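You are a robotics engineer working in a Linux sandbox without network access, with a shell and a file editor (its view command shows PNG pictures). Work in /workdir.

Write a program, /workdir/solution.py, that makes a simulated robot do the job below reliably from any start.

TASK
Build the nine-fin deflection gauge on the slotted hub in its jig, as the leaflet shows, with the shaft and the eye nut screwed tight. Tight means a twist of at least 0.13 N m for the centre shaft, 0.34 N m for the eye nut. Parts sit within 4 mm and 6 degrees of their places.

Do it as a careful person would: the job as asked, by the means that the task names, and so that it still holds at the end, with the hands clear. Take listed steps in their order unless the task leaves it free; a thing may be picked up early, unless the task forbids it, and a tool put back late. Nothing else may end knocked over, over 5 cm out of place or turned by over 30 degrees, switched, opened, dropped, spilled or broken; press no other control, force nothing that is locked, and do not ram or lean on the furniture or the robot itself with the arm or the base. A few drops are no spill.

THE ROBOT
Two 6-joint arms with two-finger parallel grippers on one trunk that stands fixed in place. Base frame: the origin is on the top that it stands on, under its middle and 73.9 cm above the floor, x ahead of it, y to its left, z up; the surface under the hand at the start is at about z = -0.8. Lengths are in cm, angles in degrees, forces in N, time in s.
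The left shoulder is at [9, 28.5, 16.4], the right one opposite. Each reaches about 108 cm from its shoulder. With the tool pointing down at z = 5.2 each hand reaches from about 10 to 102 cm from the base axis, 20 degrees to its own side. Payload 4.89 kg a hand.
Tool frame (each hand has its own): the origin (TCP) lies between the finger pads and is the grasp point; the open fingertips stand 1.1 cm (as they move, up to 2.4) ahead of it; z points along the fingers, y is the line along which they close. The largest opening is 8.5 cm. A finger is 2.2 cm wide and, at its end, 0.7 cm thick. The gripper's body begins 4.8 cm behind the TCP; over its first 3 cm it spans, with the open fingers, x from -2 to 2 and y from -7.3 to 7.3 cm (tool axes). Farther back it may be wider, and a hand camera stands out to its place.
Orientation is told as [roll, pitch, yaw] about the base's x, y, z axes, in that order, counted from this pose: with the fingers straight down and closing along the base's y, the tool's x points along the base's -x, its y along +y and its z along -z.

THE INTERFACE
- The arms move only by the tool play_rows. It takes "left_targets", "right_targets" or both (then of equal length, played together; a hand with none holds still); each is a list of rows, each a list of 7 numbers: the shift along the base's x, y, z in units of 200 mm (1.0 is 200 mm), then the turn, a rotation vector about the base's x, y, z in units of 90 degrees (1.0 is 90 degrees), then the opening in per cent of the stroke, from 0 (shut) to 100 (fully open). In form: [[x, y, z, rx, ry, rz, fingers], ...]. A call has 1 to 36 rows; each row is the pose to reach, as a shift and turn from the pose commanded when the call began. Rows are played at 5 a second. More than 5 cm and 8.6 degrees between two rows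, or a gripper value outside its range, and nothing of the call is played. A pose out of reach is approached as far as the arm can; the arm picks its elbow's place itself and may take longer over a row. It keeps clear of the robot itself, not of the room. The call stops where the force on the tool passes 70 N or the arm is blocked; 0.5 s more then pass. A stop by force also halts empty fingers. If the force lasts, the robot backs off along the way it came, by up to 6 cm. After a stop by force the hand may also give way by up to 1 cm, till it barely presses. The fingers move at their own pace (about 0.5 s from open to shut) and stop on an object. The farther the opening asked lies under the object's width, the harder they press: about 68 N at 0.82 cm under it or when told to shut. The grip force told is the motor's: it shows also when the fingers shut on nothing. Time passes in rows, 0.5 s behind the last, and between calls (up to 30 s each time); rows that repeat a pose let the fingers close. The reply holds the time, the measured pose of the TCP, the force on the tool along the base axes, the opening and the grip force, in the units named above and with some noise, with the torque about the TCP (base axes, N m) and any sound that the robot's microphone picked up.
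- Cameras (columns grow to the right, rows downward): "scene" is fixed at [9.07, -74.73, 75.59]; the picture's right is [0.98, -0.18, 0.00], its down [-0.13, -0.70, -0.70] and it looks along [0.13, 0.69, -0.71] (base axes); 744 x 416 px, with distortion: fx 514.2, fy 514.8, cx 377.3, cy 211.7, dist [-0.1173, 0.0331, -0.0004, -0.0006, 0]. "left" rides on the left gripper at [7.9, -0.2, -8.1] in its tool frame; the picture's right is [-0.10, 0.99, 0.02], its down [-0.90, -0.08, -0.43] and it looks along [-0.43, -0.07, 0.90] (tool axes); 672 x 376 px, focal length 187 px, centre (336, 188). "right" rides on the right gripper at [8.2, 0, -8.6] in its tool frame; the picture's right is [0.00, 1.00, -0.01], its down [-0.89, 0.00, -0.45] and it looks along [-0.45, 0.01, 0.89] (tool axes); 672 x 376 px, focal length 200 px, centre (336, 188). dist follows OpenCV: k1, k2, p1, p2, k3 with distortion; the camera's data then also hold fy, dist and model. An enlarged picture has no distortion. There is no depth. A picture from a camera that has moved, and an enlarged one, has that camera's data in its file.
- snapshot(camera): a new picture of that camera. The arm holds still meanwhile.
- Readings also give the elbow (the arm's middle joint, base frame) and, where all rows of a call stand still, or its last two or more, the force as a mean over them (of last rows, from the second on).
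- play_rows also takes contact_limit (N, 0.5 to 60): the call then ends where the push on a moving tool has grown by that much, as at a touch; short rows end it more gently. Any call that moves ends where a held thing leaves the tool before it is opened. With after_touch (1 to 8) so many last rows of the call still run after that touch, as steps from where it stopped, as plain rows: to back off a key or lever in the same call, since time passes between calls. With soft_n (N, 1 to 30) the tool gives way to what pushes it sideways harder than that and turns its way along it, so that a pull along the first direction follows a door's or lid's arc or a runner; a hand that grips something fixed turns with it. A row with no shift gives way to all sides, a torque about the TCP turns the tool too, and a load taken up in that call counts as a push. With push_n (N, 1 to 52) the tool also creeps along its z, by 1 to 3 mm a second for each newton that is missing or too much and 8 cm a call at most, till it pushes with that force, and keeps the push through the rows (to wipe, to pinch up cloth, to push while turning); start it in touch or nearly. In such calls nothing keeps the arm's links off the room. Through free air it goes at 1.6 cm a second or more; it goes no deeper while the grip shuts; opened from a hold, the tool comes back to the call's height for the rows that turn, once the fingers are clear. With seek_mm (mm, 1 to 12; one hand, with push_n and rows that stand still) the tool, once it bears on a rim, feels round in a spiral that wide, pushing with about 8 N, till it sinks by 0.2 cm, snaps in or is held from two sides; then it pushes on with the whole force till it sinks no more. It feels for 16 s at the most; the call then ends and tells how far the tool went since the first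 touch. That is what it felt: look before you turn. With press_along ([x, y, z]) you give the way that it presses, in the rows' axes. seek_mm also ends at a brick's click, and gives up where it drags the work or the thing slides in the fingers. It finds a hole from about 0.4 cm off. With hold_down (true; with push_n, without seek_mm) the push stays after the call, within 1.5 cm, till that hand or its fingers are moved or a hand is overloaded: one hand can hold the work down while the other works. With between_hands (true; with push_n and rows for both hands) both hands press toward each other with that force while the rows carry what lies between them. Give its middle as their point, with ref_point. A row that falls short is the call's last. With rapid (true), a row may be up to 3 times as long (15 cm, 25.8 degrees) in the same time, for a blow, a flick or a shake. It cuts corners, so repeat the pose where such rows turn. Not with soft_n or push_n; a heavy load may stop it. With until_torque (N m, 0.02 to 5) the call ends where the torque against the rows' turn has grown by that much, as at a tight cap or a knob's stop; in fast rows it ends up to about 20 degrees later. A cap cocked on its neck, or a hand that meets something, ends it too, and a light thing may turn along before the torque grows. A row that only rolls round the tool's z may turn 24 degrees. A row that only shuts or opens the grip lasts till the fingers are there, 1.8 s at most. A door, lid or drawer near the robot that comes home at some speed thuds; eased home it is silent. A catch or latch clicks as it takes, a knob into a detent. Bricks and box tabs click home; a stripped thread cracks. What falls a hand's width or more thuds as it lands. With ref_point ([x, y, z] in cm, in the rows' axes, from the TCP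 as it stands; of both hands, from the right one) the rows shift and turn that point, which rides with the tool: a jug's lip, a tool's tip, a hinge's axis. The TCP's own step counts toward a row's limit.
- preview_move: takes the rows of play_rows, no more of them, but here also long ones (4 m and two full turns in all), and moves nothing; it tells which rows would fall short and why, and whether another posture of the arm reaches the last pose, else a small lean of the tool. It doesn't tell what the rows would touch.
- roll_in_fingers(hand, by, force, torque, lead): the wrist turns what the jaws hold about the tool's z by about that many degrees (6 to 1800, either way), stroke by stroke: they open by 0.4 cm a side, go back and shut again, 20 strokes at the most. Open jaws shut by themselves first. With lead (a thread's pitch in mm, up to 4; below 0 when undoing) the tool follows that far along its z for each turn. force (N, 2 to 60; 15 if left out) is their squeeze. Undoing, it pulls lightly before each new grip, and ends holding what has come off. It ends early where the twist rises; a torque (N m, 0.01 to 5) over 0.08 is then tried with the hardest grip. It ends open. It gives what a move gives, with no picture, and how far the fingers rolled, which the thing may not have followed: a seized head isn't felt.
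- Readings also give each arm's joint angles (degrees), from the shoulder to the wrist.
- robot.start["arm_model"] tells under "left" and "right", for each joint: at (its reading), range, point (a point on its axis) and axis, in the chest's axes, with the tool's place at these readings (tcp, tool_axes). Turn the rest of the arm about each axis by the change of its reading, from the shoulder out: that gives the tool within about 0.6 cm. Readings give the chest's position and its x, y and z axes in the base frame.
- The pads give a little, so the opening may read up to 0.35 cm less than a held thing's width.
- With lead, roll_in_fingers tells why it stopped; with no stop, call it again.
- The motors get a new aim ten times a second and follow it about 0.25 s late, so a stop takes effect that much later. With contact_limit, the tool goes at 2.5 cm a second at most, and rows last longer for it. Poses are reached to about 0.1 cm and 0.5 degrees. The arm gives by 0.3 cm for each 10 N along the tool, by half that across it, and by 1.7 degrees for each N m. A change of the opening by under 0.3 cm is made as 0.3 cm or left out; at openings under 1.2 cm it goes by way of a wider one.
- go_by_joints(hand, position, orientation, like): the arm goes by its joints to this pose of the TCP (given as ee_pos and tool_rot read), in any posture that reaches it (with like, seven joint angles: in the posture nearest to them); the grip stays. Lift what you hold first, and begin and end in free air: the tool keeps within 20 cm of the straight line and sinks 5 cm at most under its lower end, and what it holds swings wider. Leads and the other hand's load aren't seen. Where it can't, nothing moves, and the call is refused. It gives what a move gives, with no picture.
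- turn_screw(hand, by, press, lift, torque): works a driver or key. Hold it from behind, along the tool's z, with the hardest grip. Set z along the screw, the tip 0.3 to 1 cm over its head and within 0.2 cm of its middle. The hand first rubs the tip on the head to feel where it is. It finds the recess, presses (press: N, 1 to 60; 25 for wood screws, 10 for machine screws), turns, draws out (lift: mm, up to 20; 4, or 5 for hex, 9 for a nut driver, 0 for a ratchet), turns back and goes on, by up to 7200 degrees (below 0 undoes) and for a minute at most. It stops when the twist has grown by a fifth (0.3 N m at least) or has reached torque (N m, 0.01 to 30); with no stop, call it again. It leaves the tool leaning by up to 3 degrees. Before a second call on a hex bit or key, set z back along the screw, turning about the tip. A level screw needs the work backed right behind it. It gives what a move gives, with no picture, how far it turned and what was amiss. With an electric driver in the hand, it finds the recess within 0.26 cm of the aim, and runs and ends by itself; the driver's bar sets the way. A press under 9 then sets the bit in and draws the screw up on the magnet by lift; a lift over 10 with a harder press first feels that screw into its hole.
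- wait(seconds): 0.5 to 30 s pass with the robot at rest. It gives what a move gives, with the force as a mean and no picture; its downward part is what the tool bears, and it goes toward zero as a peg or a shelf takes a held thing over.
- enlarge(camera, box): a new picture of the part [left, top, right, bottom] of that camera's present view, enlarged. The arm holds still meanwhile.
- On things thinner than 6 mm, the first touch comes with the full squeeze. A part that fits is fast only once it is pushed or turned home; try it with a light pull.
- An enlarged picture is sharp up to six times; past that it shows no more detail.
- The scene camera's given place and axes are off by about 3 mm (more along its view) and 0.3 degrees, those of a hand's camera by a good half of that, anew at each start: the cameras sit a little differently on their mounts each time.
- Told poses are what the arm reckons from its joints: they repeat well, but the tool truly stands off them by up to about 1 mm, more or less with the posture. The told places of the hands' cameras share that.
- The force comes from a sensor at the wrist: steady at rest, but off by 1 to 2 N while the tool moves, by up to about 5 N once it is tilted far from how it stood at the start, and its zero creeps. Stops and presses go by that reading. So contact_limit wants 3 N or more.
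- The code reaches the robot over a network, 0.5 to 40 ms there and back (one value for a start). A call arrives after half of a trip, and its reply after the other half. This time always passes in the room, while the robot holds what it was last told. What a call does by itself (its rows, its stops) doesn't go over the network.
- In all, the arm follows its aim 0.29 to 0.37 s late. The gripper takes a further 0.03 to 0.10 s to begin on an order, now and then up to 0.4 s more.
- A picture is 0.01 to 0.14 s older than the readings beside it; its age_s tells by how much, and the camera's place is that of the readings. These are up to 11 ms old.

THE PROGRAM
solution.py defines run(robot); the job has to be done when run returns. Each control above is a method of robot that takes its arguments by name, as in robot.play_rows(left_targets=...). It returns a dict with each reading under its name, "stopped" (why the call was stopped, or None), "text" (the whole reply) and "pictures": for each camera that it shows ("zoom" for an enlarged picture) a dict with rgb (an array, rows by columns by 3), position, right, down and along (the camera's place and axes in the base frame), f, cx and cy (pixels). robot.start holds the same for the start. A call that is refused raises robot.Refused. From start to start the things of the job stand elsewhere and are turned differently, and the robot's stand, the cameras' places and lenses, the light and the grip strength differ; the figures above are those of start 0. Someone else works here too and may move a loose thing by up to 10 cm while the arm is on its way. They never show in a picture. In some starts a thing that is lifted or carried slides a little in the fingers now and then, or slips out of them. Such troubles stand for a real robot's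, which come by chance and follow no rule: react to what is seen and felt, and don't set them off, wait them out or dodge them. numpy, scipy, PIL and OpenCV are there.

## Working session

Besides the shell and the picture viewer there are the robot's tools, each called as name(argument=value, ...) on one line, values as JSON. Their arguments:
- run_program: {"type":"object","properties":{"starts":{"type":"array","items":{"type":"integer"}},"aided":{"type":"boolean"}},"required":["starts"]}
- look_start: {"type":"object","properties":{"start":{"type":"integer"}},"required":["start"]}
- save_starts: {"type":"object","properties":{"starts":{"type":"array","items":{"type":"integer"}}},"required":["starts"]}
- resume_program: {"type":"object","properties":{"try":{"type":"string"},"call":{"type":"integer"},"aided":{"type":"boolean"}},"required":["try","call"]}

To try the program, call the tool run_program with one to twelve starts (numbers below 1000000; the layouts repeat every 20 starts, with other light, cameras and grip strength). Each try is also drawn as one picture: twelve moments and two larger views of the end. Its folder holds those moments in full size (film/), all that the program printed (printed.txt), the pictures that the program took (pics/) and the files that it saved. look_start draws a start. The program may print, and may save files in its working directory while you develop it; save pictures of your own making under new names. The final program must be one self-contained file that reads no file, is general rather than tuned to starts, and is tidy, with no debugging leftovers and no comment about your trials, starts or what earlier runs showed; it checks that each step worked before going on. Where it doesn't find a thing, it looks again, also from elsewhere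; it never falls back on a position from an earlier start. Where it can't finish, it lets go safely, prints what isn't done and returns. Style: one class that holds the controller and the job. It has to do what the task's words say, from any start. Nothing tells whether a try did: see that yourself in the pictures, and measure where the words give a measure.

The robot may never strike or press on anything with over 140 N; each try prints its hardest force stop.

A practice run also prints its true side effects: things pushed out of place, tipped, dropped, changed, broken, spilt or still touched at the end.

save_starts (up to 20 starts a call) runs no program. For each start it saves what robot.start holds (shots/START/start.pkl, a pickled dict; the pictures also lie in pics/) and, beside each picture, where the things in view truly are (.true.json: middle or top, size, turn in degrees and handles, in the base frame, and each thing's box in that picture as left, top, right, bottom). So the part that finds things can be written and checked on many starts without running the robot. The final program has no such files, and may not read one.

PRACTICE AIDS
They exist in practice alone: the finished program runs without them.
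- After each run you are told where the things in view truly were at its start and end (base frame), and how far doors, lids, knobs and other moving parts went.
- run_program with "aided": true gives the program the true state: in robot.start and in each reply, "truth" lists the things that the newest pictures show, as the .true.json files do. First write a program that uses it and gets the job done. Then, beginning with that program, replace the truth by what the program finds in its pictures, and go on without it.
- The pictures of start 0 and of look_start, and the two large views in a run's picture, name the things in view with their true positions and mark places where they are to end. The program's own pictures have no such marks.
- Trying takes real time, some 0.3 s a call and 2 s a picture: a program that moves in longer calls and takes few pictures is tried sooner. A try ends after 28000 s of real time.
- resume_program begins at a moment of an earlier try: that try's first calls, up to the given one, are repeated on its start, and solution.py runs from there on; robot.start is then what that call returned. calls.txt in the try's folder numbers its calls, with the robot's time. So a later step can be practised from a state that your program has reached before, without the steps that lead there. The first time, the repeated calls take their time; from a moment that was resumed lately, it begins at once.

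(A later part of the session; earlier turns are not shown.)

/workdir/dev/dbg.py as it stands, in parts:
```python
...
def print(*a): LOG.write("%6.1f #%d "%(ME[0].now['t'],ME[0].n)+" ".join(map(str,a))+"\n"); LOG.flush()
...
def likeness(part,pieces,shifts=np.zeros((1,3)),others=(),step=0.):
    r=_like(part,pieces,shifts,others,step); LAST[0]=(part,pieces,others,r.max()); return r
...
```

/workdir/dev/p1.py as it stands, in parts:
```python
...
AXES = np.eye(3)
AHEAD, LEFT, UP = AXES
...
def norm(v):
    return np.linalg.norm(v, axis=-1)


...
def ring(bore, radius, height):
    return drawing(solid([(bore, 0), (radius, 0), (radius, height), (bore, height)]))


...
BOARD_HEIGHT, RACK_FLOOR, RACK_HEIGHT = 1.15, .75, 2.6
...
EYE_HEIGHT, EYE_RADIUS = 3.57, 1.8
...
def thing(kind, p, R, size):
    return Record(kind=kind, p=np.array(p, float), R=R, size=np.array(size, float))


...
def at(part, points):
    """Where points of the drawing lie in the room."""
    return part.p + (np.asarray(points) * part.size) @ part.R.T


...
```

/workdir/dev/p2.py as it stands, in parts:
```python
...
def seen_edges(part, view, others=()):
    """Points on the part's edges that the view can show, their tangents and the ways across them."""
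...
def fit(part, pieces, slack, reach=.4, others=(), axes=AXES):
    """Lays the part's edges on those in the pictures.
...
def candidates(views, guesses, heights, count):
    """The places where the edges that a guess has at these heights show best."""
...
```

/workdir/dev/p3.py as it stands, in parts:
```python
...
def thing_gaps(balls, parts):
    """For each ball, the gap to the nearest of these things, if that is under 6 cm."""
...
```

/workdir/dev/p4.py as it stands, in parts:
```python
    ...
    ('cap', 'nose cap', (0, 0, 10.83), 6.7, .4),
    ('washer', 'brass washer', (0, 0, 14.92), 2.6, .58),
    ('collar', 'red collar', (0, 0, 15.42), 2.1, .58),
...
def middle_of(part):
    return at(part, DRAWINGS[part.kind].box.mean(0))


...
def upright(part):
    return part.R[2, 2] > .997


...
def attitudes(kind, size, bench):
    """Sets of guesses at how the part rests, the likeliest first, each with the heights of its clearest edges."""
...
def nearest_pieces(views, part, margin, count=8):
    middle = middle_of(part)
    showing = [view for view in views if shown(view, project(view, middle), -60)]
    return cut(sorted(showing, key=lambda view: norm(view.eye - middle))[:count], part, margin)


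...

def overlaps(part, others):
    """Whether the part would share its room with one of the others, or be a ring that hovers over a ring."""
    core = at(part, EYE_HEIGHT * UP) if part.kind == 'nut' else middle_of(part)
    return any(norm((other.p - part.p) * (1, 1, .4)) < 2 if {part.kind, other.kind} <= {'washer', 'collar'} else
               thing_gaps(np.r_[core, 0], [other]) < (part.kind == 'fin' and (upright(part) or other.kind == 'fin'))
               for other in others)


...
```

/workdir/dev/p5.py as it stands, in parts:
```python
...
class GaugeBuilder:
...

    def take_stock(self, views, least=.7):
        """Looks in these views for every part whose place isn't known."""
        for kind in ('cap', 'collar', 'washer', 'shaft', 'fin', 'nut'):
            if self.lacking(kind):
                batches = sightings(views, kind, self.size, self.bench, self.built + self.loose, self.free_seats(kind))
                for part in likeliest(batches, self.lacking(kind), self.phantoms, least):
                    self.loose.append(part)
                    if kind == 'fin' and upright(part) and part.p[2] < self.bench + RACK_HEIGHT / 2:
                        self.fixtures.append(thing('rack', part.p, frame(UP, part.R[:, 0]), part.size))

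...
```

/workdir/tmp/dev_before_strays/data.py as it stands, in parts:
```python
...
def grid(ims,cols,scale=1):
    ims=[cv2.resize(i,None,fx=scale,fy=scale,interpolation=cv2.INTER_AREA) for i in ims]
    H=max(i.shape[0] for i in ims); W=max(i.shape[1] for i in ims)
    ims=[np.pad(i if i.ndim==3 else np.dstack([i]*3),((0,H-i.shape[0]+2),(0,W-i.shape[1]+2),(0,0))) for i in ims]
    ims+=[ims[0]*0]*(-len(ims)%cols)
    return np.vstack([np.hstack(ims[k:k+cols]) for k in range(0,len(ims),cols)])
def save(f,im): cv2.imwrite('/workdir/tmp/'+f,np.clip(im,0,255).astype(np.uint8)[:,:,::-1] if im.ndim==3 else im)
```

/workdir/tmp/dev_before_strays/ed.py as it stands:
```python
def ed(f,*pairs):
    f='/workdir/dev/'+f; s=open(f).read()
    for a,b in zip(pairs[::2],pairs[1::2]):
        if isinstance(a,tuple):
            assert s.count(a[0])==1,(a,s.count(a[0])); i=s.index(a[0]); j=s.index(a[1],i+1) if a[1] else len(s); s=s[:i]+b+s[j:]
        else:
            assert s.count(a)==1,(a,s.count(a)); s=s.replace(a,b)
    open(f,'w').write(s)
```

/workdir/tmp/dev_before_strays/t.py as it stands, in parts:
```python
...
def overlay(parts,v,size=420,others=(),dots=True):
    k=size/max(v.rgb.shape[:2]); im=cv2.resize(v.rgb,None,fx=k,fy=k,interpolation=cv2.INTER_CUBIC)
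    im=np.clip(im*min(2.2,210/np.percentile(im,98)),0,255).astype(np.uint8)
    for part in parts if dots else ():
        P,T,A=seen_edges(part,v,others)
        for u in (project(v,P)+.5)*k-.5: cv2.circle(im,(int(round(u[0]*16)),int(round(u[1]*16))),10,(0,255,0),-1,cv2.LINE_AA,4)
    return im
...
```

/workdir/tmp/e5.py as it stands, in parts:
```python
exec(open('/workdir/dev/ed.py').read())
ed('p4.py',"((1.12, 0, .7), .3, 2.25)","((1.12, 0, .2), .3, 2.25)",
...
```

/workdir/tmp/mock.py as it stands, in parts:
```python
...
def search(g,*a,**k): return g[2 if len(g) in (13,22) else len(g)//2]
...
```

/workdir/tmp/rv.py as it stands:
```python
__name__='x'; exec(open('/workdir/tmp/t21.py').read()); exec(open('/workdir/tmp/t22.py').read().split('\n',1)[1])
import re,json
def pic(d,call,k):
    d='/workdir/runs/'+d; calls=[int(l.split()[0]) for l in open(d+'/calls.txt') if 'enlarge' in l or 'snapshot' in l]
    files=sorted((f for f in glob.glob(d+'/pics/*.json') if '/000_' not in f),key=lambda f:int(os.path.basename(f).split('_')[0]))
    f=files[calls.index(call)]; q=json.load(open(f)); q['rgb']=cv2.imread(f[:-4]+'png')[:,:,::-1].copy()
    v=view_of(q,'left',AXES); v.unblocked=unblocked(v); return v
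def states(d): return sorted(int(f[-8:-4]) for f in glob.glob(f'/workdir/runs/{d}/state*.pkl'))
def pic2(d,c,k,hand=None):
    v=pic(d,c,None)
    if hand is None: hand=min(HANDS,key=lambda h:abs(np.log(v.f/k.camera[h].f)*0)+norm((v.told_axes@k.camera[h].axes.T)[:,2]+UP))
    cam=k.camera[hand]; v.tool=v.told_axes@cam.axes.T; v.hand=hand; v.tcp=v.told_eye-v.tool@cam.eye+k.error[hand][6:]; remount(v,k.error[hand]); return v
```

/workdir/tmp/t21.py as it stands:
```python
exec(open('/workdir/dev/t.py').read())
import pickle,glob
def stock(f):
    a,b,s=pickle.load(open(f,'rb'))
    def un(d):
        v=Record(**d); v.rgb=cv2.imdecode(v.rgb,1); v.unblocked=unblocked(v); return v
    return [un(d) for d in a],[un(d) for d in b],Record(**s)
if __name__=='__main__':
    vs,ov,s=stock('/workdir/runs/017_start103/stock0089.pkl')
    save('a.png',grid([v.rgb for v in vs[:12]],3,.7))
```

```bash
cd /workdir && cat > tmp/t54.py <<'E'
import re,glob,os,collections,numpy as np
D=collections.defaultdict(list); M=collections.defaultdict(list); S=collections.defaultdict(list)
for d in sorted(glob.glob('/workdir/runs/02[4-7]*')):
    if not os.path.exists(d+'/log.txt'): continue
    L=open(d+'/log.txt').read().split('\n'); n=os.path.basename(d)
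    first=True
    for l in L:
        if 'MOUNT' in l: first=False
        m=re.search(r'#\d+     ([\d.]+) (\w+) at',l)
        if m and first: D[m[2]].append((float(m[1]),n))
        m=re.search(r'detect (\w+) \d+ -> \d+ best left ([\d.]+)',l)
        if m and first: D['left_'+m[1]].append((-float(m[2]),n))
for d in sorted(glob.glob('/workdir/runs/0[12]*')):
    if not os.path.exists(d+'/log.txt') or os.path.basename(d)<'018': continue
    n=os.path.basename(d)
    for l in open(d+'/log.txt'):
        m=re.search(r'measure ([\d.]+) (\w+) at .* tilt ([\d.]+) yaw',l.split('|')[0])
        if m: M[m[2]+('L' if float(m[3])>30 else '')].append((float(m[1]),n))
        m=re.search(r'sits ([\d.]+) (\w+) at',l)
        if m: S[m[2]].append((float(m[1]),n))
for nm,X in (('detect',D),('measure',M),('sits',S)):
  for k,v in X.items(): print(nm,k,len(v),[(a,b[1:3]+'_'+b[9:]) for a,b in sorted(v)[:7]],'med',np.median([a for a,b in v]))
E
python tmp/t54.py
```

```text
detect cap 35 [(0.62, '24_301'), (0.63, '25_142'), (0.63, '25_152'), (0.64, '25_145'), (0.65, '25_141'), (0.66, '25_158'), (0.67, '24_305')] med 1.52
detect collar 35 [(0.69, '25_145'), (0.72, '24_305'), (0.73, '25_156'), (0.76, '25_159'), (0.8, '25_154'), (0.8, '25_158'), (0.82, '25_150')] med 1.32
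detect washer 35 [(0.53, '25_156'), (0.54, '25_158'), (0.54, '25_159'), (0.55, '24_303'), (0.61, '25_154'), (0.64, '25_145'), (0.66, '25_150')] med 1.12
detect shaft 35 [(0.37, '24_301'), (0.49, '25_154'), (0.54, '25_141'), (0.55, '24_303'), (0.55, '25_159'), (0.56, '24_305'), (0.56, '25_145')] med 1.27
detect fin 314 [(0.46, '24_303'), (0.47, '25_145'), (0.47, '25_148'), (0.48, '24_303'), (0.48, '25_154'), (0.5, '24_303'), (0.5, '25_145')] med 1.36
detect nut 35 [(0.44, '25_154'), (0.52, '25_148'), (0.67, '24_303'), (0.7, '24_301'), (0.71, '25_141'), (0.71, '25_144'), (0.72, '24_305')] med 1.03
detect left_cap 20 [(-0.5, '27_178'), (-0.48, '26_160'), (-0.48, '27_176'), (-0.46, '27_169'), (-0.46, '27_174'), (-0.45, '26_173'), (-0.45, '27_162')] med -0.42
detect left_collar 20 [(-0.88, '27_164'), (-0.87, '27_176'), (-0.86, '26_166'), (-0.85, '26_165'), (-0.84, '27_162'), (-0.83, '27_172'), (-0.8, '26_163')] med -0.765
detect left_washer 20 [(-0.94, '27_172'), (-0.92, '27_179'), (-0.9, '26_161'), (-0.89, '26_163'), (-0.89, '26_177'), (-0.88, '26_160'), (-0.86, '26_175')] med -0.795
detect left_shaft 20 [(-0.82, '26_171'), (-0.6, '27_170'), (-0.57, '26_160'), (-0.56, '27_174'), (-0.53, '27_162'), (-0.5, '26_165'), (-0.46, '26_166')] med -0.44
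detect left_fin 20 [(-0.91, '27_167'), (-0.85, '26_168'), (-0.84, '27_176'), (-0.82, '27_169'), (-0.77, '26_163'), (-0.74, '26_166'), (-0.65, '27_162')] med -0.58
detect left_nut 20 [(-0.9, '27_162'), (-0.83, '26_171'), (-0.74, '26_168'), (-0.74, '27_174'), (-0.56, '26_166'), (-0.45, '26_163'), (-0.0, '26_160')] med 0.0
measure shaft 152 [(0.47, '24_301'), (0.48, '24_301'), (0.52, '26_161'), (0.52, '26_173'), (0.53, '19_115'), (0.53, '26_165'), (0.54, '18_115')] med 0.64
measure fin 1050 [(0.13, '20_128'), (0.27, '22_129'), (0.3, '26_166'), (0.31, '20_127'), (0.31, '22_129'), (0.32, '20_127'), (0.32, '26_177')] med 0.68
measure cap 140 [(0.28, '22_121'), (0.31, '26_168'), (0.32, '18_100'), (0.36, '27_172'), (0.37, '18_108'), (0.39, '27_172'), (0.4, '18_107')] med 0.67
measure washer 117 [(0.31, '18_114'), (0.31, '24_303'), (0.32, '18_114'), (0.35, '18_114'), (0.37, '24_303'), (0.37, '24_303'), (0.38, '24_303')] med 0.72
measure collar 91 [(0.03, '26_177'), (0.61, '19_103'), (0.61, '19_114'), (0.65, '19_113'), (0.68, '27_172'), (0.69, '19_111'), (0.71, '18_102')] med 0.8
measure nutL 97 [(0.34, '18_102'), (0.38, '18_102'), (0.44, '18_102'), (0.54, '26_168'), (0.54, '26_171'), (0.56, '27_162'), (0.57, '26_171')] med 0.7
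measure shaftL 23 [(0.18, '20_124'), (0.19, '20_120'), (0.2, '20_122'), (0.26, '20_122'), (0.27, '18_103'), (0.27, '18_103'), (0.27, '20_120')] med 0.29
measure finL 67 [(0.14, '26_175'), (0.19, '26_175'), (0.34, '20_127'), (0.34, '20_128'), (0.41, '20_127'), (0.46, '20_127'), (0.46, '22_129')] med 0.86
sits shaft 129 [(0.1, '27_167'), (0.13, '27_164'), (0.15, '27_172'), (0.45, '26_173'), (0.46, '22_135'), (0.46, '26_173'), (0.48, '20_127')] med 0.56
sits fin 472 [(0.01, '26_177'), (0.03, '26_168'), (0.04, '26_177'), (0.04, '27_164'), (0.05, '26_175'), (0.06, '22_123'), (0.06, '27_174')] med 0.645
sits cap 40 [(0.53, '18_115'), (0.53, '26_177'), (0.54, '24_301'), (0.54, '27_170'), (0.55, '19_117'), (0.56, '18_100'), (0.56, '18_109')] med 0.595
sits washer 39 [(0.29, '27_178'), (0.66, '22_137'), (0.66, '26_173'), (0.68, '19_117'), (0.68, '24_303'), (0.68, '27_174'), (0.69, '19_111')] med 0.72
sits collar 39 [(0.3, '27_172'), (0.71, '22_137'), (0.72, '18_107'), (0.72, '26_173'), (0.74, '18_100'), (0.74, '18_102'), (0.74, '19_103')] med 0.76
sits nut 73 [(0.1, '27_172'), (0.1, '27_176'), (0.5, '26_173'), (0.51, '19_119'), (0.51, '26_165'), (0.53, '22_137'), (0.53, '26_177')] med 0.61
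```

```bash
cd /workdir && cat tmp/lg.sh; python - <<'E'
exec(open('/workdir/dev/ed.py').read())
ed('p4.py','''def overlaps(part, others):
    """Whether the part would share its room with one of the others, or be a ring that hovers over a ring."""
    core = at(part, EYE_HEIGHT * UP) if part.kind == 'nut' else middle_of(part)
    return any(norm((other.p - part.p) * (1, 1, .4)) < 2 if {part.kind, other.kind} <= {'washer', 'collar'} else
               thing_gaps(np.r_[core, 0], [other]) < (part.kind == 'fin' and (upright(part) or other.kind == 'fin'))
               for other in others)
''','''def core_of(part):
    return at(part, EYE_HEIGHT * UP) if part.kind == 'nut' else middle_of(part)


def overlaps(part, others):
    """Whether the part would share its room with one of the others, or be a ring that hovers over a ring."""
    core = core_of(part)
    return any(norm((core_of(other) - core) * (1, 1, .4)) < 2 if {part.kind, other.kind} <= {'washer', 'collar', 'nut'} else
               thing_gaps(np.r_[core, 0], [other]) < (part.kind == 'fin' and (upright(part) or other.kind == 'fin'))
               for other in others)
''',"(0, 0, 14.92), 2.6, .58)","(0, 0, 14.92), 2.6, .52)")
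ed('p5.py',"('cap', 'collar', 'washer', 'shaft', 'fin', 'nut')","('cap', 'collar', 'shaft', 'fin', 'nut', 'washer')","least=.7)","least=.6)")
E
for n in 162 164 172; do echo == $n; grep -n -E "DROP|forced|truth|detect|: |force" runs/027_start$n/log.txt | grep -v -E "contact:|lower|twist" | sed -n '7,200p' | cut -c1-210 | head -48; done
```

```text
#!/bin/bash
# lg.sh DIR from to [width]
awk -v a=$2 -v b=$3 '{n=substr($2,2)+0; if ($2 ~ /^#/ && n>=a && n<=b) print}' runs/$1/log.txt | grep -v 'push on the tool\|has grown\|stock size\|   truth' | cut -c8-${4:-150} | sed 's/  */ /g'
== 162
29: 160.5 #107    > play_rows ['heard: thud']
30: 160.5 #107 DROP shaft
31: 160.5 #107 centre shaft: forced shaft row 3/12 at [27.97 -1.29 27.83]
33: 180.6 #119    truth [('centre shaft', [25.6, -7.8, 8.8], 0)]
35: 180.6 #119  detect shaft 1 -> 1 best left 0.26
48: 301.3 #147    > roll_in_fingers ['fingers rolled: 1050.0', 'strokes: 7']
102: 566.2 #246    > play_rows ['heard: thud']
103: 566.2 #246 DROP fin
104: 566.2 #246 fin: forced fin row 7/24 at [37.19 23.62 39.42]
106: 586.4 #258    truth []
108: 586.4 #258  detect fin 1 -> 1 best left 0.60
170: 833.8 #368    > play_rows ['heard: thud']
171: 833.8 #368 DROP cap
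172: 833.8 #368 nose cap: forced cap row 4/14 at [13.74 12.26 31.89]
174: 858.6 #381    truth [('nose cap', [17.6, 8.1, 1.2], 0)]
176: 858.6 #381  detect cap 1 -> 1 best left 0.33
192: 921.9 #413    > play_rows ['stopped in row 1 (right hand): the force on the tool passed its limit at 70 N (the readings are from after the stop); the commande']
194: 924.7 #415 DROP washer
195: 924.7 #415 brass washer: forced washer row 1/19 at [ 6.44 -8.28 20.58]
197: 948.5 #428    truth [('brass washer', [6.6, -8.4, -0.5], 0)]
199: 948.5 #428  detect washer 1 -> 1 best left 0.79
205: 963.9 #434 brass washer: it isn't where it seemed to be
207: 989.6 #447    truth [('brass washer', [-2.1, -10.1, -0.5], 0)]
209: 989.6 #447  detect washer 1 -> 1 best left 0.63
229:1059.1 #487    > play_rows ['heard: thud']
230:1059.1 #487 DROP collar
231:1059.1 #487 red collar: forced collar row 2/21 at [  5.64 -18.57  24.45]
233:1085.9 #501    truth [('red collar', [5.5, -15.4, -0.3], 0)]
235:1085.9 #501  detect collar 1 -> 1 best left 0.78
259:1179.4 #554    > play_rows ['heard: thud']
260:1179.4 #554 DROP nut
261:1179.4 #554 eye nut: forced nut row 1/17 at [38.86 11.73 33.82]
263:1206.2 #567    truth [('eye nut', [47.8, 12.6, 0.2], 102)]
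265:1206.2 #567  detect nut 1 -> 1 best left 0.58
295:1479.8 #710    > play_rows ['stopped in row 11 (right hand): the torque grew by the amount asked; the commanded pose is now the measured one']
== 164
29: 167.9 #109    > play_rows ['heard: thud']
30: 167.9 #109 DROP shaft
33: 191.3 #119 centre shaft: it isn't on its seat
35: 215.6 #131    truth [('centre shaft', [34.0, -17.6, 1.3], 93)]
37: 215.6 #131  detect shaft 1 -> 1 best left 0.61
54: 375.5 #175    > roll_in_fingers ['fingers rolled: 980.0', 'strokes: 6']
75: 490.5 #212    > play_rows ['heard: thud, thud']
76: 490.5 #212 DROP fin
79: 510.8 #222 fin: it isn't on its seat
81: 529.2 #233    truth [('gauge fin', [56.9, -14.6, 0.1], 90)]
83: 529.2 #233  detect fin 1 -> 1 best left 1.00
183: 948.0 #425    > play_rows ['heard: thud']
184: 948.0 #425 DROP cap
185: 948.0 #425 nose cap: forced cap row 11/18 at [36.74  0.41 34.18]
187: 968.5 #436    truth [('nose cap', [30.9, 6.5, 5.4], 90)]
189: 968.5 #436  detect cap 1 -> 0 best left 0.44
191:1006.9 #493  detect cap 1 -> 0 best left 0.47
193:1050.4 #551  detect cap 1 -> 0 best left 0.44
195:1095.5 #609  detect cap 1 -> 0 best left 0.41
196:1095.5 #609 Stopped: the nose cap isn't to be seen. Not fitted: 1 nose cap, 1 brass washer, 1 red collar, 1 eye nut
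== 172
29: 166.1 #108    > play_rows ['heard: thud']
30: 166.1 #108 DROP shaft
33: 189.6 #118 centre shaft: it isn't on its seat
35: 213.1 #131    truth [('centre shaft', [16.2, -14.1, 8.3], 0)]
37: 213.1 #131  detect shaft 1 -> 1 best left 0.32
49: 327.8 #155    > roll_in_fingers ['fingers rolled: 1060.0', 'strokes: 7']
70: 432.9 #190    > play_rows ['heard: thud']
71: 432.9 #190 DROP fin
156: 780.2 #346 nose cap: it isn't where it seemed to be
158: 805.1 #358    truth [('nose cap', [17.3, 15.6, 1.4], 0)]
160: 805.1 #358  detect cap 1 -> 1 best left 0.27
167: 824.6 #367    > play_rows ['heard: thud']
168: 824.6 #367 DROP cap
169: 824.6 #367 nose cap: forced cap row 6/16 at [22.23  8.99 30.18]
171: 850.1 #381    truth [('nose cap', [22.8, 12.9, 2.7], 15)]
173: 850.1 #381  detect cap 1 -> 1 best left 0.28
179: 864.8 #388 nose cap: the fingers met something beside it
196: 929.9 #422 DROP washer
197: 929.9 #422 brass washer: forced washer row 1/15 at [ 31.13 -18.17  22.28]
199: 952.2 #434    truth [('brass washer', [32.1, -19.2, -0.2], 0)]
201: 952.2 #434  detect washer 1 -> 1 best left 0.53
221:1021.2 #474    > play_rows ['heard: thud, thud']
222:1021.2 #474 DROP collar
225:1039.2 #483 red collar: it isn't on its seat
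227:1066.7 #497    truth [('red collar', [40.7, -2.2, 0.0], 0)]
229:1066.7 #497  detect collar 1 -> 1 best left 0.57
253:1174.7 #553    > play_rows ['heard: thud']
254:1174.7 #553 DROP nut
257:1194.9 #563 eye nut: it isn't on its seat
259:1226.2 #577    truth [('eye nut', [29.3, -3.5, 19.9], 0)]
261:1226.2 #577  detect nut 1 -> 0 best left 0.55
263:1274.3 #635  detect nut 1 -> 1 best left 0.76
265:1274.3 #635 eye nut: neither hand can get at it
268:1325.5 #694  detect nut 1 -> 1 best left 0.75
270:1325.5 #694 eye nut: neither hand can get at it
273:1377.7 #753  detect nut 1 -> 0 best left 0.79
275:1429.7 #811  detect nut 1 -> 0 best left 0.59
277:1482.0 #869  detect nut 1 -> 0 best left 0.47
278:1482.0 #869 Stopped: the eye nut isn't to be seen. Not fitted: 1 eye nut
```

```bash
cd /workdir && tmp/lg.sh 027_start162 404 455 200; sed -n 408,415p runs/027_start162/calls.txt | cut -c1-250; python - <<'E'
__name__='x'; exec(open('/workdir/tmp/rv.py').read())
ims=[]
for f in ('027_start164/stock0436','027_start172/stock0577','027_start162/stock0428'):
    vs,ov,s=stock(f'runs/{f}.pkl'); ims+=[v.rgb for v in vs[:3]]
save('a.png',grid(ims,3,.8))
E
```

```text
#405 measure 0.74 washer at [ 6.56 -8.44 -0.74] tilt 0.0 yaw 0 | off [-0.04 -0.04 -0.24] tilt 0 yaw -111.0
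#411 lower short -0.09 push [ 0.1 -0.3 0.5]
#413 > play_rows ['stopped in row 1 (right hand): the force on the tool passed its limit at 70 N (the readings are from after the stop); the commande']
#413 shut 3.29 of 3.30 [0.2, 0.8, 0.7] 44.2
#415 DROP washer
#415 brass washer: forced washer row 1/19 at [ 6.44 -8.28 20.58]
#416 MOUNT washer 12 cpu 85
#428 detect washer 1 -> 1 best left 0.79
#428 1.35 washer at [ 6.58 -8.44 -0.57] tilt 0.0 yaw 0 | off [-0.02 -0.04 -0.07] tilt 0 yaw -115.0
#428 plan right cost 0.98 [58. 29. 2. 0. 10. 92.] cam 0.9
#431 measure 0.77 washer at [ 6.6 -8.45 -0.79] tilt 0.0 yaw 0 | off [ 0. -0.05 -0.29] tilt 0 yaw -115.0
#431 plan right cost 0.98 [58. 29. 2. 0. 10. 92.] cam 0.9
#434 measure 0.38 washer at [ 6.61 -8.45 -0.9 ] tilt 0.0 yaw 0 | off [ 7.91 1.55 -0.4 ] tilt 0 yaw -115.0
#434 brass washer: it isn't where it seemed to be
#435 MOUNT washer 12 cpu 86
#447 detect washer 1 -> 1 best left 0.63
#447 1.39 washer at [ -2.09 -10.17 -0.58] tilt 0.0 yaw 0 | off [ 0.01 -0.07 -0.08] tilt 0 yaw -115.0
#447 plan right cost 0.52 [ 83. 27. 2. -9. -4. -23.] cam -0.5
#449 measure 0.77 washer at [ -2.1 -10.15 -0.78] tilt 0.0 yaw 0 | off [-0. -0.05 -0.28] tilt 0 yaw -115.0
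#449 plan right cost 0.52 [ 83. 27. 2. -9. -4. -23.] cam -0.5
#452 measure 0.77 washer at [ -2.08 -10.17 -0.79] tilt 0.0 yaw 0 | off [ 0.02 -0.07 -0.29] tilt 0 yaw -115.0
408 916.5 s wait
409 918.4 s play_rows
410 919.4 s wait
411 920.2 s play_rows
412 921.0 s play_rows
413 921.9 s play_rows
414 923.3 s play_rows
415 924.7 s play_rows
```

View /workdir/tmp/a.png

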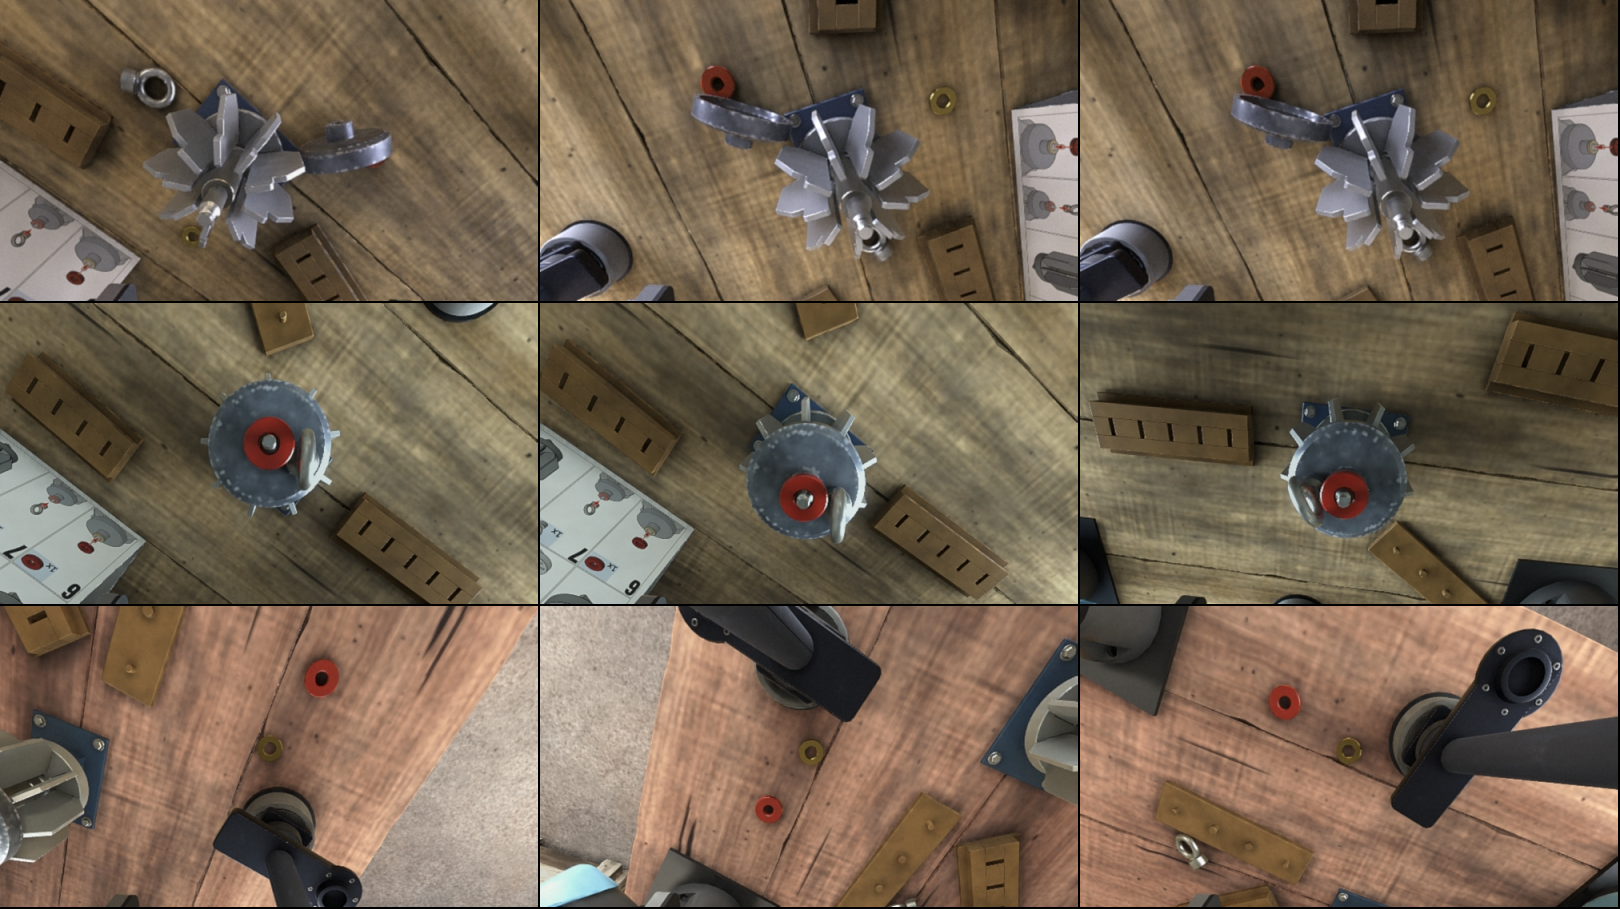

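```bash
cd /workdir && cat > tmp/t55.py <<'E'
import re,glob,os,collections,numpy as np
X=collections.defaultdict(list)
for d in sorted(glob.glob('/workdir/runs/02[4-7]*')):
    if not os.path.exists(d+'/log.txt'): continue
    kind=None; low=None
    for l in open(d+'/log.txt'):
        if m:=re.search(r'MOUNT (\w+)',l): kind=m[1]; low=None
        if m:=re.search(r'lower short ([-\d.]+) push \[([^\]]*)',l): low=(float(m[1]),float(m[2].split()[2]))
        if (m:=re.search(r'shut ([\d.]+) of ([\d.]+) \[([^\]]*)',l)):
            if low: X[kind].append((*low,float(m[3].split(',')[2])))
            low=None; kind='-'
for k,v in X.items():
    if k!='-': print(k,sorted(v,key=lambda r:r[1]))
E
python tmp/t55.py; grep -l "passed its limit" runs/02[2-7]*/log.txt runs/019*/log.txt; cat runs/027_start162/printed.txt | tail -3
```

```text
washer [(0.05, -0.2, 3.2), (-0.06, -0.1, 0.7), (-0.05, 0.0, 2.1), (-0.24, 0.1, 3.0), (-0.06, 0.1, 1.4), (-0.04, 0.1, 3.5), (-0.04, 0.2, 0.8), (-0.03, 0.2, 0.0), (-0.15, 0.3, -0.3), (-0.08, 0.3, 1.4), (-0.08, 0.3, 3.1), (-0.06, 0.4, 0.7), (-0.04, 0.5, -0.1), (-0.02, 0.5, -0.1), (-0.06, 0.5, -0.1), (-0.11, 0.5, 0.3), (-0.09, 0.5, 0.7), (-0.09, 0.6, 0.6), (-0.03, 0.6, 0.6), (-0.03, 0.7, 1.0), (-0.0, 0.7, 0.3), (-0.1, 1.0, 0.2)]
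collar [(-0.04, -0.2, 4.5), (-0.11, -0.2, 3.3), (-0.03, -0.1, 1.6), (-0.03, 0.1, 1.1), (-0.06, 0.2, 3.1), (-0.16, 0.2, 2.1), (-0.09, 0.2, 3.8), (0.02, 0.2, 2.9), (-0.08, 0.3, 1.9), (-0.02, 0.3, 1.5), (-0.05, 0.3, 2.9), (-0.07, 0.4, 3.5), (0.02, 0.4, 1.0), (-0.13, 0.5, 2.1), (-0.11, 0.5, 2.8), (-0.07, 0.6, 0.2), (-0.07, 0.7, 0.0), (-0.09, 0.7, 3.9), (-0.06, 0.8, 2.6), (-0.08, 0.8, 0.5), (-0.12, 0.8, 2.5), (-0.01, 0.9, -0.5), (-0.09, 1.2, 0.5)]
nut [(-0.06, -0.3, 3.5), (-0.45, -0.3, 0.4), (0.01, -0.2, 3.1), (-0.03, 0.0, 3.4), (0.03, 0.0, 0.4), (-0.22, 0.0, 0.5), (-0.09, 0.1, -0.2), (-0.03, 0.2, -0.1), (-0.29, 0.2, 3.6), (-0.14, 0.4, 3.4), (-0.05, 0.5, 0.0), (-0.15, 0.5, 0.2), (-0.26, 0.6, -0.4), (0.02, 0.6, 2.3), (-0.08, 0.7, 1.1), (-0.24, 0.7, 0.4), (-0.12, 0.8, -0.2), (0.1, 0.8, 0.9), (0.02, 0.9, 0.7), (-0.08, 0.9, -0.7), (-0.11, 1.0, 0.5), (-0.17, 1.1, 0.1), (-0.04, 1.3, 0.4)]
fin [(0.03, -0.8, 2.2), (-0.47, -0.3, 0.0), (-0.12, -0.2, 3.6), (-0.38, -0.1, 0.5), (-0.06, 0.0, -0.4), (-0.04, 0.0, 0.4), (-0.12, 0.0, 3.1), (0.04, 0.1, 0.9), (-0.05, 0.1, 2.3), (-0.06, 0.2, 1.4), (-0.06, 0.2, 0.2), (-0.05, 0.2, 2.7), (-0.02, 0.2, 4.0), (-0.3, 0.3, 4.3), (0.0, 0.3, 2.4), (0.04, 0.3, 1.3), (-0.04, 0.3, 1.0), (0.22, 0.4, -0.1), (-0.05, 0.4, -0.2), (-0.05, 0.5, -0.2), (-0.5, 0.6, 0.1), (0.16, 0.6, -0.6), (-0.4, 0.6, 0.7), (0.13, 0.7, 0.4), (0.3, 0.7, 2.4), (-0.16, 0.8, -0.5), (-0.18, 0.8, -0.5), (-0.37, 2.8, -0.2)]
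shaft [(-0.47, -0.2, 4.4), (-0.29, -0.1, 4.9), (-0.46, 0.0, 0.4)]
runs/022_start129/log.txt
runs/027_start162/log.txt
```

```bash
cd /workdir && for n in 167 169 179; do echo == $n; tmp/lg.sh 027_start$n 95 400 200 | grep -v " fin at\|cap at\|collar at\|washer at\|nut at" | tail -n +7 | head -22; ls runs/027_start$n/stock*; done; python - <<'E'
__name__='x'; exec(open('/workdir/tmp/rv.py').read())
ims=[]
for n in (167,169,179):
    vs,ov,s=stock(sorted(glob.glob(f'runs/027_start{n}/stock*.pkl'))[1]); ims+=[v.rgb for v in vs[:3]]
save('a.png',grid(ims,3,.8))
E
```

```text
== 167
#97 detect nut 1 -> 1 best left 0.00
#97 fixtures [('jig', [30.2, -4.4, -0.5], -166), ('board', [31.7, -25.0, -0.5], 112)]
#97 MOUNT shaft 1 cpu 41
#97 plan right cost 0.17 [25. 29. 17. 0. 0. 4.] cam -0.9
#100 measure 0.56 shaft at [ 26.19 -17.72 10.35] tilt 0.0 yaw -1 | off [-0.01 -0.02 0.05] tilt 0 yaw -71.0
#100 plan right cost 0.07 [25. 29. 17. 0. 0. 4.] cam -0.9
#102 measure 0.61 shaft at [ 26.18 -17.74 10.33] tilt 0.0 yaw -1 | off [-0.02 -0.04 0.03] tilt 0 yaw -71.0
#105 shut 1.44 of 1.44 [-0.3, -0.1, 1.5] 76.0
#107 > play_rows ['heard: thud']
#107 DROP shaft
#117 sits 0.10 shaft at [30.18 -4.47 16.99] tilt 0.6 yaw -6 | off [-3.52 16.63 16.39] tilt 90 yaw 17.0
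#117 sits False [-0.05 -0.02 -0.48]
#117 centre shaft: it isn't on its seat
#118 MOUNT shaft 1 cpu 43
#131 detect shaft 1 -> 1 best left 0.69
#131 1.15 shaft at [ 33.85 -21.26 0.61] tilt 90.0 yaw -73 | off [ 0.15 -0.16 0.01] tilt 90 yaw 17.0
#131 centre shaft: neither hand can get at it
#132 MOUNT shaft 1 cpu 52
#190 detect shaft 1 -> 1 best left 0.71
#190 1.28 shaft at [ 33.83 -21.3 0.52] tilt 90.0 yaw -73 | off [ 0.13 -0.2 -0.08] tilt 90 yaw 17.0
#190 centre shaft: neither hand can get at it
#191 MOUNT shaft 1 cpu 64
runs/027_start167/stock0097.pkl
runs/027_start167/stock0131.pkl
runs/027_start167/stock0190.pkl
runs/027_start167/stock0249.pkl
runs/027_start167/stock0308.pkl
runs/027_start167/stock0367.pkl
runs/027_start167/stock0426.pkl
runs/027_start167/stock0484.pkl
runs/027_start167/stock0542.pkl
== 169
#97 detect nut 1 -> 1 best left 0.00
#97 fixtures [('jig', [26.2, 6.6, -1.0], -169), ('board', [11.3, -19.1, -1.0], 121)]
#97 MOUNT shaft 1 cpu 40
#97 plan right cost 0.16 [61. 27. 14. 0. 0. -1.] cam -0.5
#101 measure 0.65 shaft at [ 7.12 -12.16 8.27] tilt 0.0 yaw 0 | off [0.02 0.04 0.07] tilt 0 yaw 64.0
#101 plan right cost 0.06 [61. 27. 14. 0. 0. -1.] cam -0.5
#103 measure 0.65 shaft at [ 7.14 -12.17 8.27] tilt 0.0 yaw 0 | off [0.04 0.03 0.07] tilt 0 yaw 64.0
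#106 shut 1.33 of 1.33 [0.7, -0.8, 0.4] 74.7
#108 > play_rows ['heard: thud']
#108 DROP shaft
#108 centre shaft: forced shaft row 3/14 at [12. -6.33 26.96]
#109 MOUNT shaft 1 cpu 41
#120 detect shaft 1 -> 0 best left 0.54
#179 detect shaft 1 -> 0 best left 0.69
#237 detect shaft 1 -> 0 best left 0.65
#295 detect shaft 1 -> 0 best left 0.62
#295 Stopped: the centre shaft isn't to be seen. Not fitted: 1 centre shaft, 9 fin, 1 nose cap, 1 brass washer, 1 red collar, 1 eye nut
#297 END cpu 86
runs/027_start169/stock0097.pkl
runs/027_start169/stock0120.pkl
runs/027_start169/stock0179.pkl
runs/027_start169/stock0237.pkl
runs/027_start169/stock0295.pkl
== 179
#97 detect nut 1 -> 1 best left 0.00
#97 fixtures [('jig', [37.1, 0.7, -0.8], -171), ('board', [34.3, -29.9, -0.8], 98)]
#97 MOUNT shaft 1 cpu 40
#97 plan right cost 0.19 [18. 32. 14. 0. 0. 2.] cam -0.9
#100 measure 0.62 shaft at [ 32.55 -19.39 8.36] tilt 0.0 yaw -0 | off [-0.05 0.11 0.16] tilt 0 yaw 146.0
#100 plan right cost 0.09 [18. 32. 14. 0. 0. 2.] cam -0.9
#102 measure 0.66 shaft at [ 32.56 -19.42 8.32] tilt 0.0 yaw -0 | off [-0.04 0.08 0.12] tilt 0 yaw 146.0
#105 shut 1.44 of 1.44 [0.8, 0.7, 0.1] 56.8
#107 > play_rows ['heard: thud, thud']
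#107 DROP shaft
#107 centre shaft: forced shaft row 5/13 at [36.89 -6.8 27.05]
#108 MOUNT shaft 1 cpu 41
#119 detect shaft 1 -> 0 best left 0.80
#178 detect shaft 1 -> 0 best left 0.68
#236 detect shaft 1 -> 0 best left 0.61
#294 detect shaft 1 -> 1 best left 0.61
#294 0.70 shaft at [ 15.04 -43.17 0.33] tilt 90.0 yaw -87 | off [-12.06 -36.97 -0.77] tilt 85 yaw -152.0
#294 centre shaft: neither hand can get at it
#295 MOUNT shaft 1 cpu 89
#353 detect shaft 1 -> 0 best left 0.65
runs/027_start179/stock0097.pkl
runs/027_start179/stock0119.pkl
runs/027_start179/stock0178.pkl
runs/027_start179/stock0236.pkl
runs/027_start179/stock0294.pkl
runs/027_start179/stock0353.pkl
runs/027_start179/stock0411.pkl
runs/027_start179/stock0469.pkl
```

View /workdir/tmp/a.png

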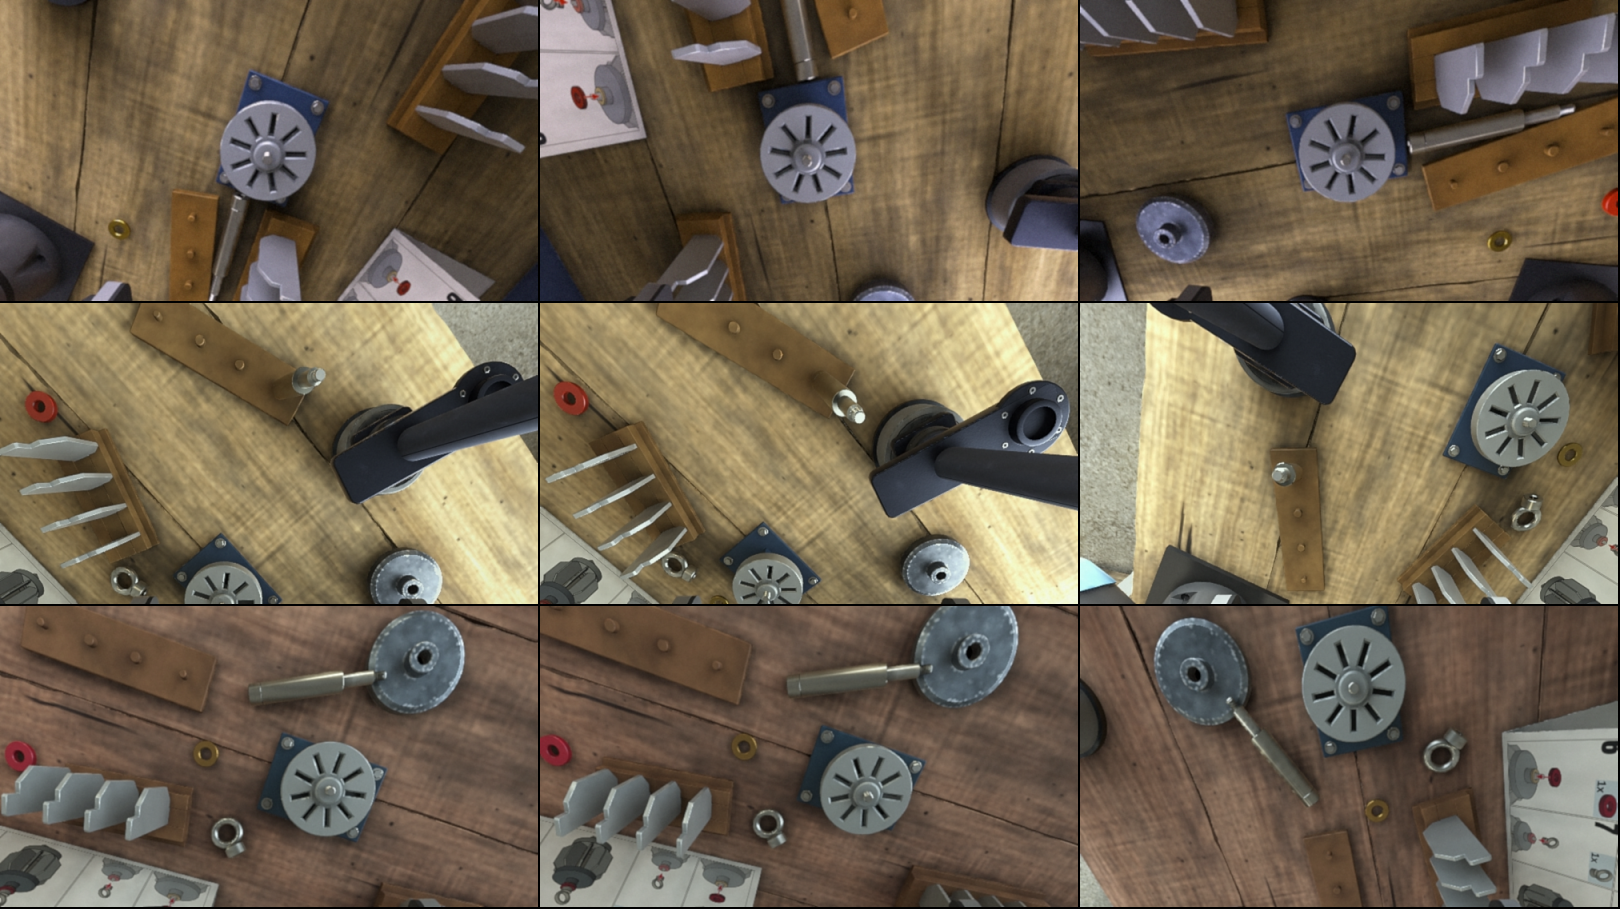

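```bash
cd /workdir && export OMP_NUM_THREADS=1; python - <<'E'
__name__='x'; exec(open('/workdir/tmp/rv.py').read())
for n in (167,169,179):
    vs,ov,s=stock(sorted(glob.glob(f'runs/027_start{n}/stock*.pkl'))[1]); print(n,[v.eye.round().tolist() for v in vs])
    if n==169:
        known=s.built+s.loose
        for g,h in attitudes('shaft',s.size,s.bench)[:2]:
            print([c.p.round(1).tolist() for c in candidates(vs,g,h,8)])
        g=thing('shaft',(6.7,-10.8,s.bench+BOARD_HEIGHT*s.size[2]),AXES,s.size); pc=nearest_pieces(vs,g,.5); p=fit(g,pc,[.5,.5,.2,0,0,0],.3); print(p.p,likeness(p,pc),[likeness(p,[v])[0].round(2) for v in pc],[len(seen_edges(p,v)[0]) for v in pc])
        ims=[overlay([p],v,330) for v in pc]
        vs,ov,s=stock(sorted(glob.glob(f'runs/027_start{n}/stock*.pkl'))[2]);pc=nearest_pieces(vs,g,.5); p=fit(g,pc,[.5,.5,.2,0,0,0],.3); print(p.p,likeness(p,pc),[likeness(p,[v])[0].round(2) for v in pc],[len(seen_edges(p,v)[0]) for v in pc])
        for g,h in attitudes('shaft',s.size,s.bench)[:2]:
            print([c.p.round(1).tolist() for c in candidates(vs,g,h,8)])
        save('a.png',grid(ims+[overlay([p],v,330) for v in pc],5,1))
E
```

```text
167 [[27.0, 3.0, 44.0], [30.0, -12.0, 44.0], [38.0, -5.0, 44.0], [23.0, -8.0, 44.0], [34.0, 2.0, 44.0]]
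169 [[14.0, -4.0, 44.0], [9.0, -13.0, 43.0], [8.0, -0.0, 43.0], [19.0, -10.0, 43.0], [18.0, -2.0, 43.0]]
[[6.5, -10.1, 0.1], [29.4, 5.6, 0.1], [-8.1, -0.4, 0.1], [6.5, 1.5, 0.1], [8.1, 12.2, 0.1], [23.4, 5.6, 0.1], [30.1, -4.8, 0.1], [25.6, 4.2, 0.1]]
[[30.1, 5.9, -1.0], [7.6, 12.8, -1.0], [-8.8, 0.1, -1.0], [29.0, -18.1, -1.0], [6.5, 1.8, -1.0], [6.1, -10.2, -1.0], [6.1, 14.0, -1.0], [28.2, -23.0, -1.0]]
[  6.721 -10.69    0.127] [0.053] [np.float64(0.09), np.float64(0.03), np.float64(0.03), np.float64(0.0), np.float64(0.11)] [116, 156, 149, 165, 178]
[  6.578 -10.713   0.143] [0.104] [np.float64(0.09), np.float64(0.07), np.float64(0.11), np.float64(0.12), np.float64(0.04)] [145, 63, 150, 150, 89]
[[6.4, -10.0, 0.1], [6.4, 1.8, 0.1], [6.4, -1.8, 0.1], [76.1, -15.0, 0.1], [50.5, 7.0, 0.1], [29.5, 5.8, 0.1], [4.0, 14.8, 0.1], [71.6, -25.2, 0.1]]
[[51.0, 6.9, -1.0], [6.4, -10.0, -1.0], [52.0, -0.4, -1.0], [6.5, 1.8, -1.0], [6.5, -1.8, -1.0], [72.9, -25.8, -1.0], [46.9, -54.0, -1.0], [77.5, -15.1, -1.0]]
179 [[39.0, -6.0, 44.0], [31.0, -11.0, 44.0], [36.0, 1.0, 44.0], [41.0, -13.0, 43.0], [45.0, -6.0, 44.0]]
```

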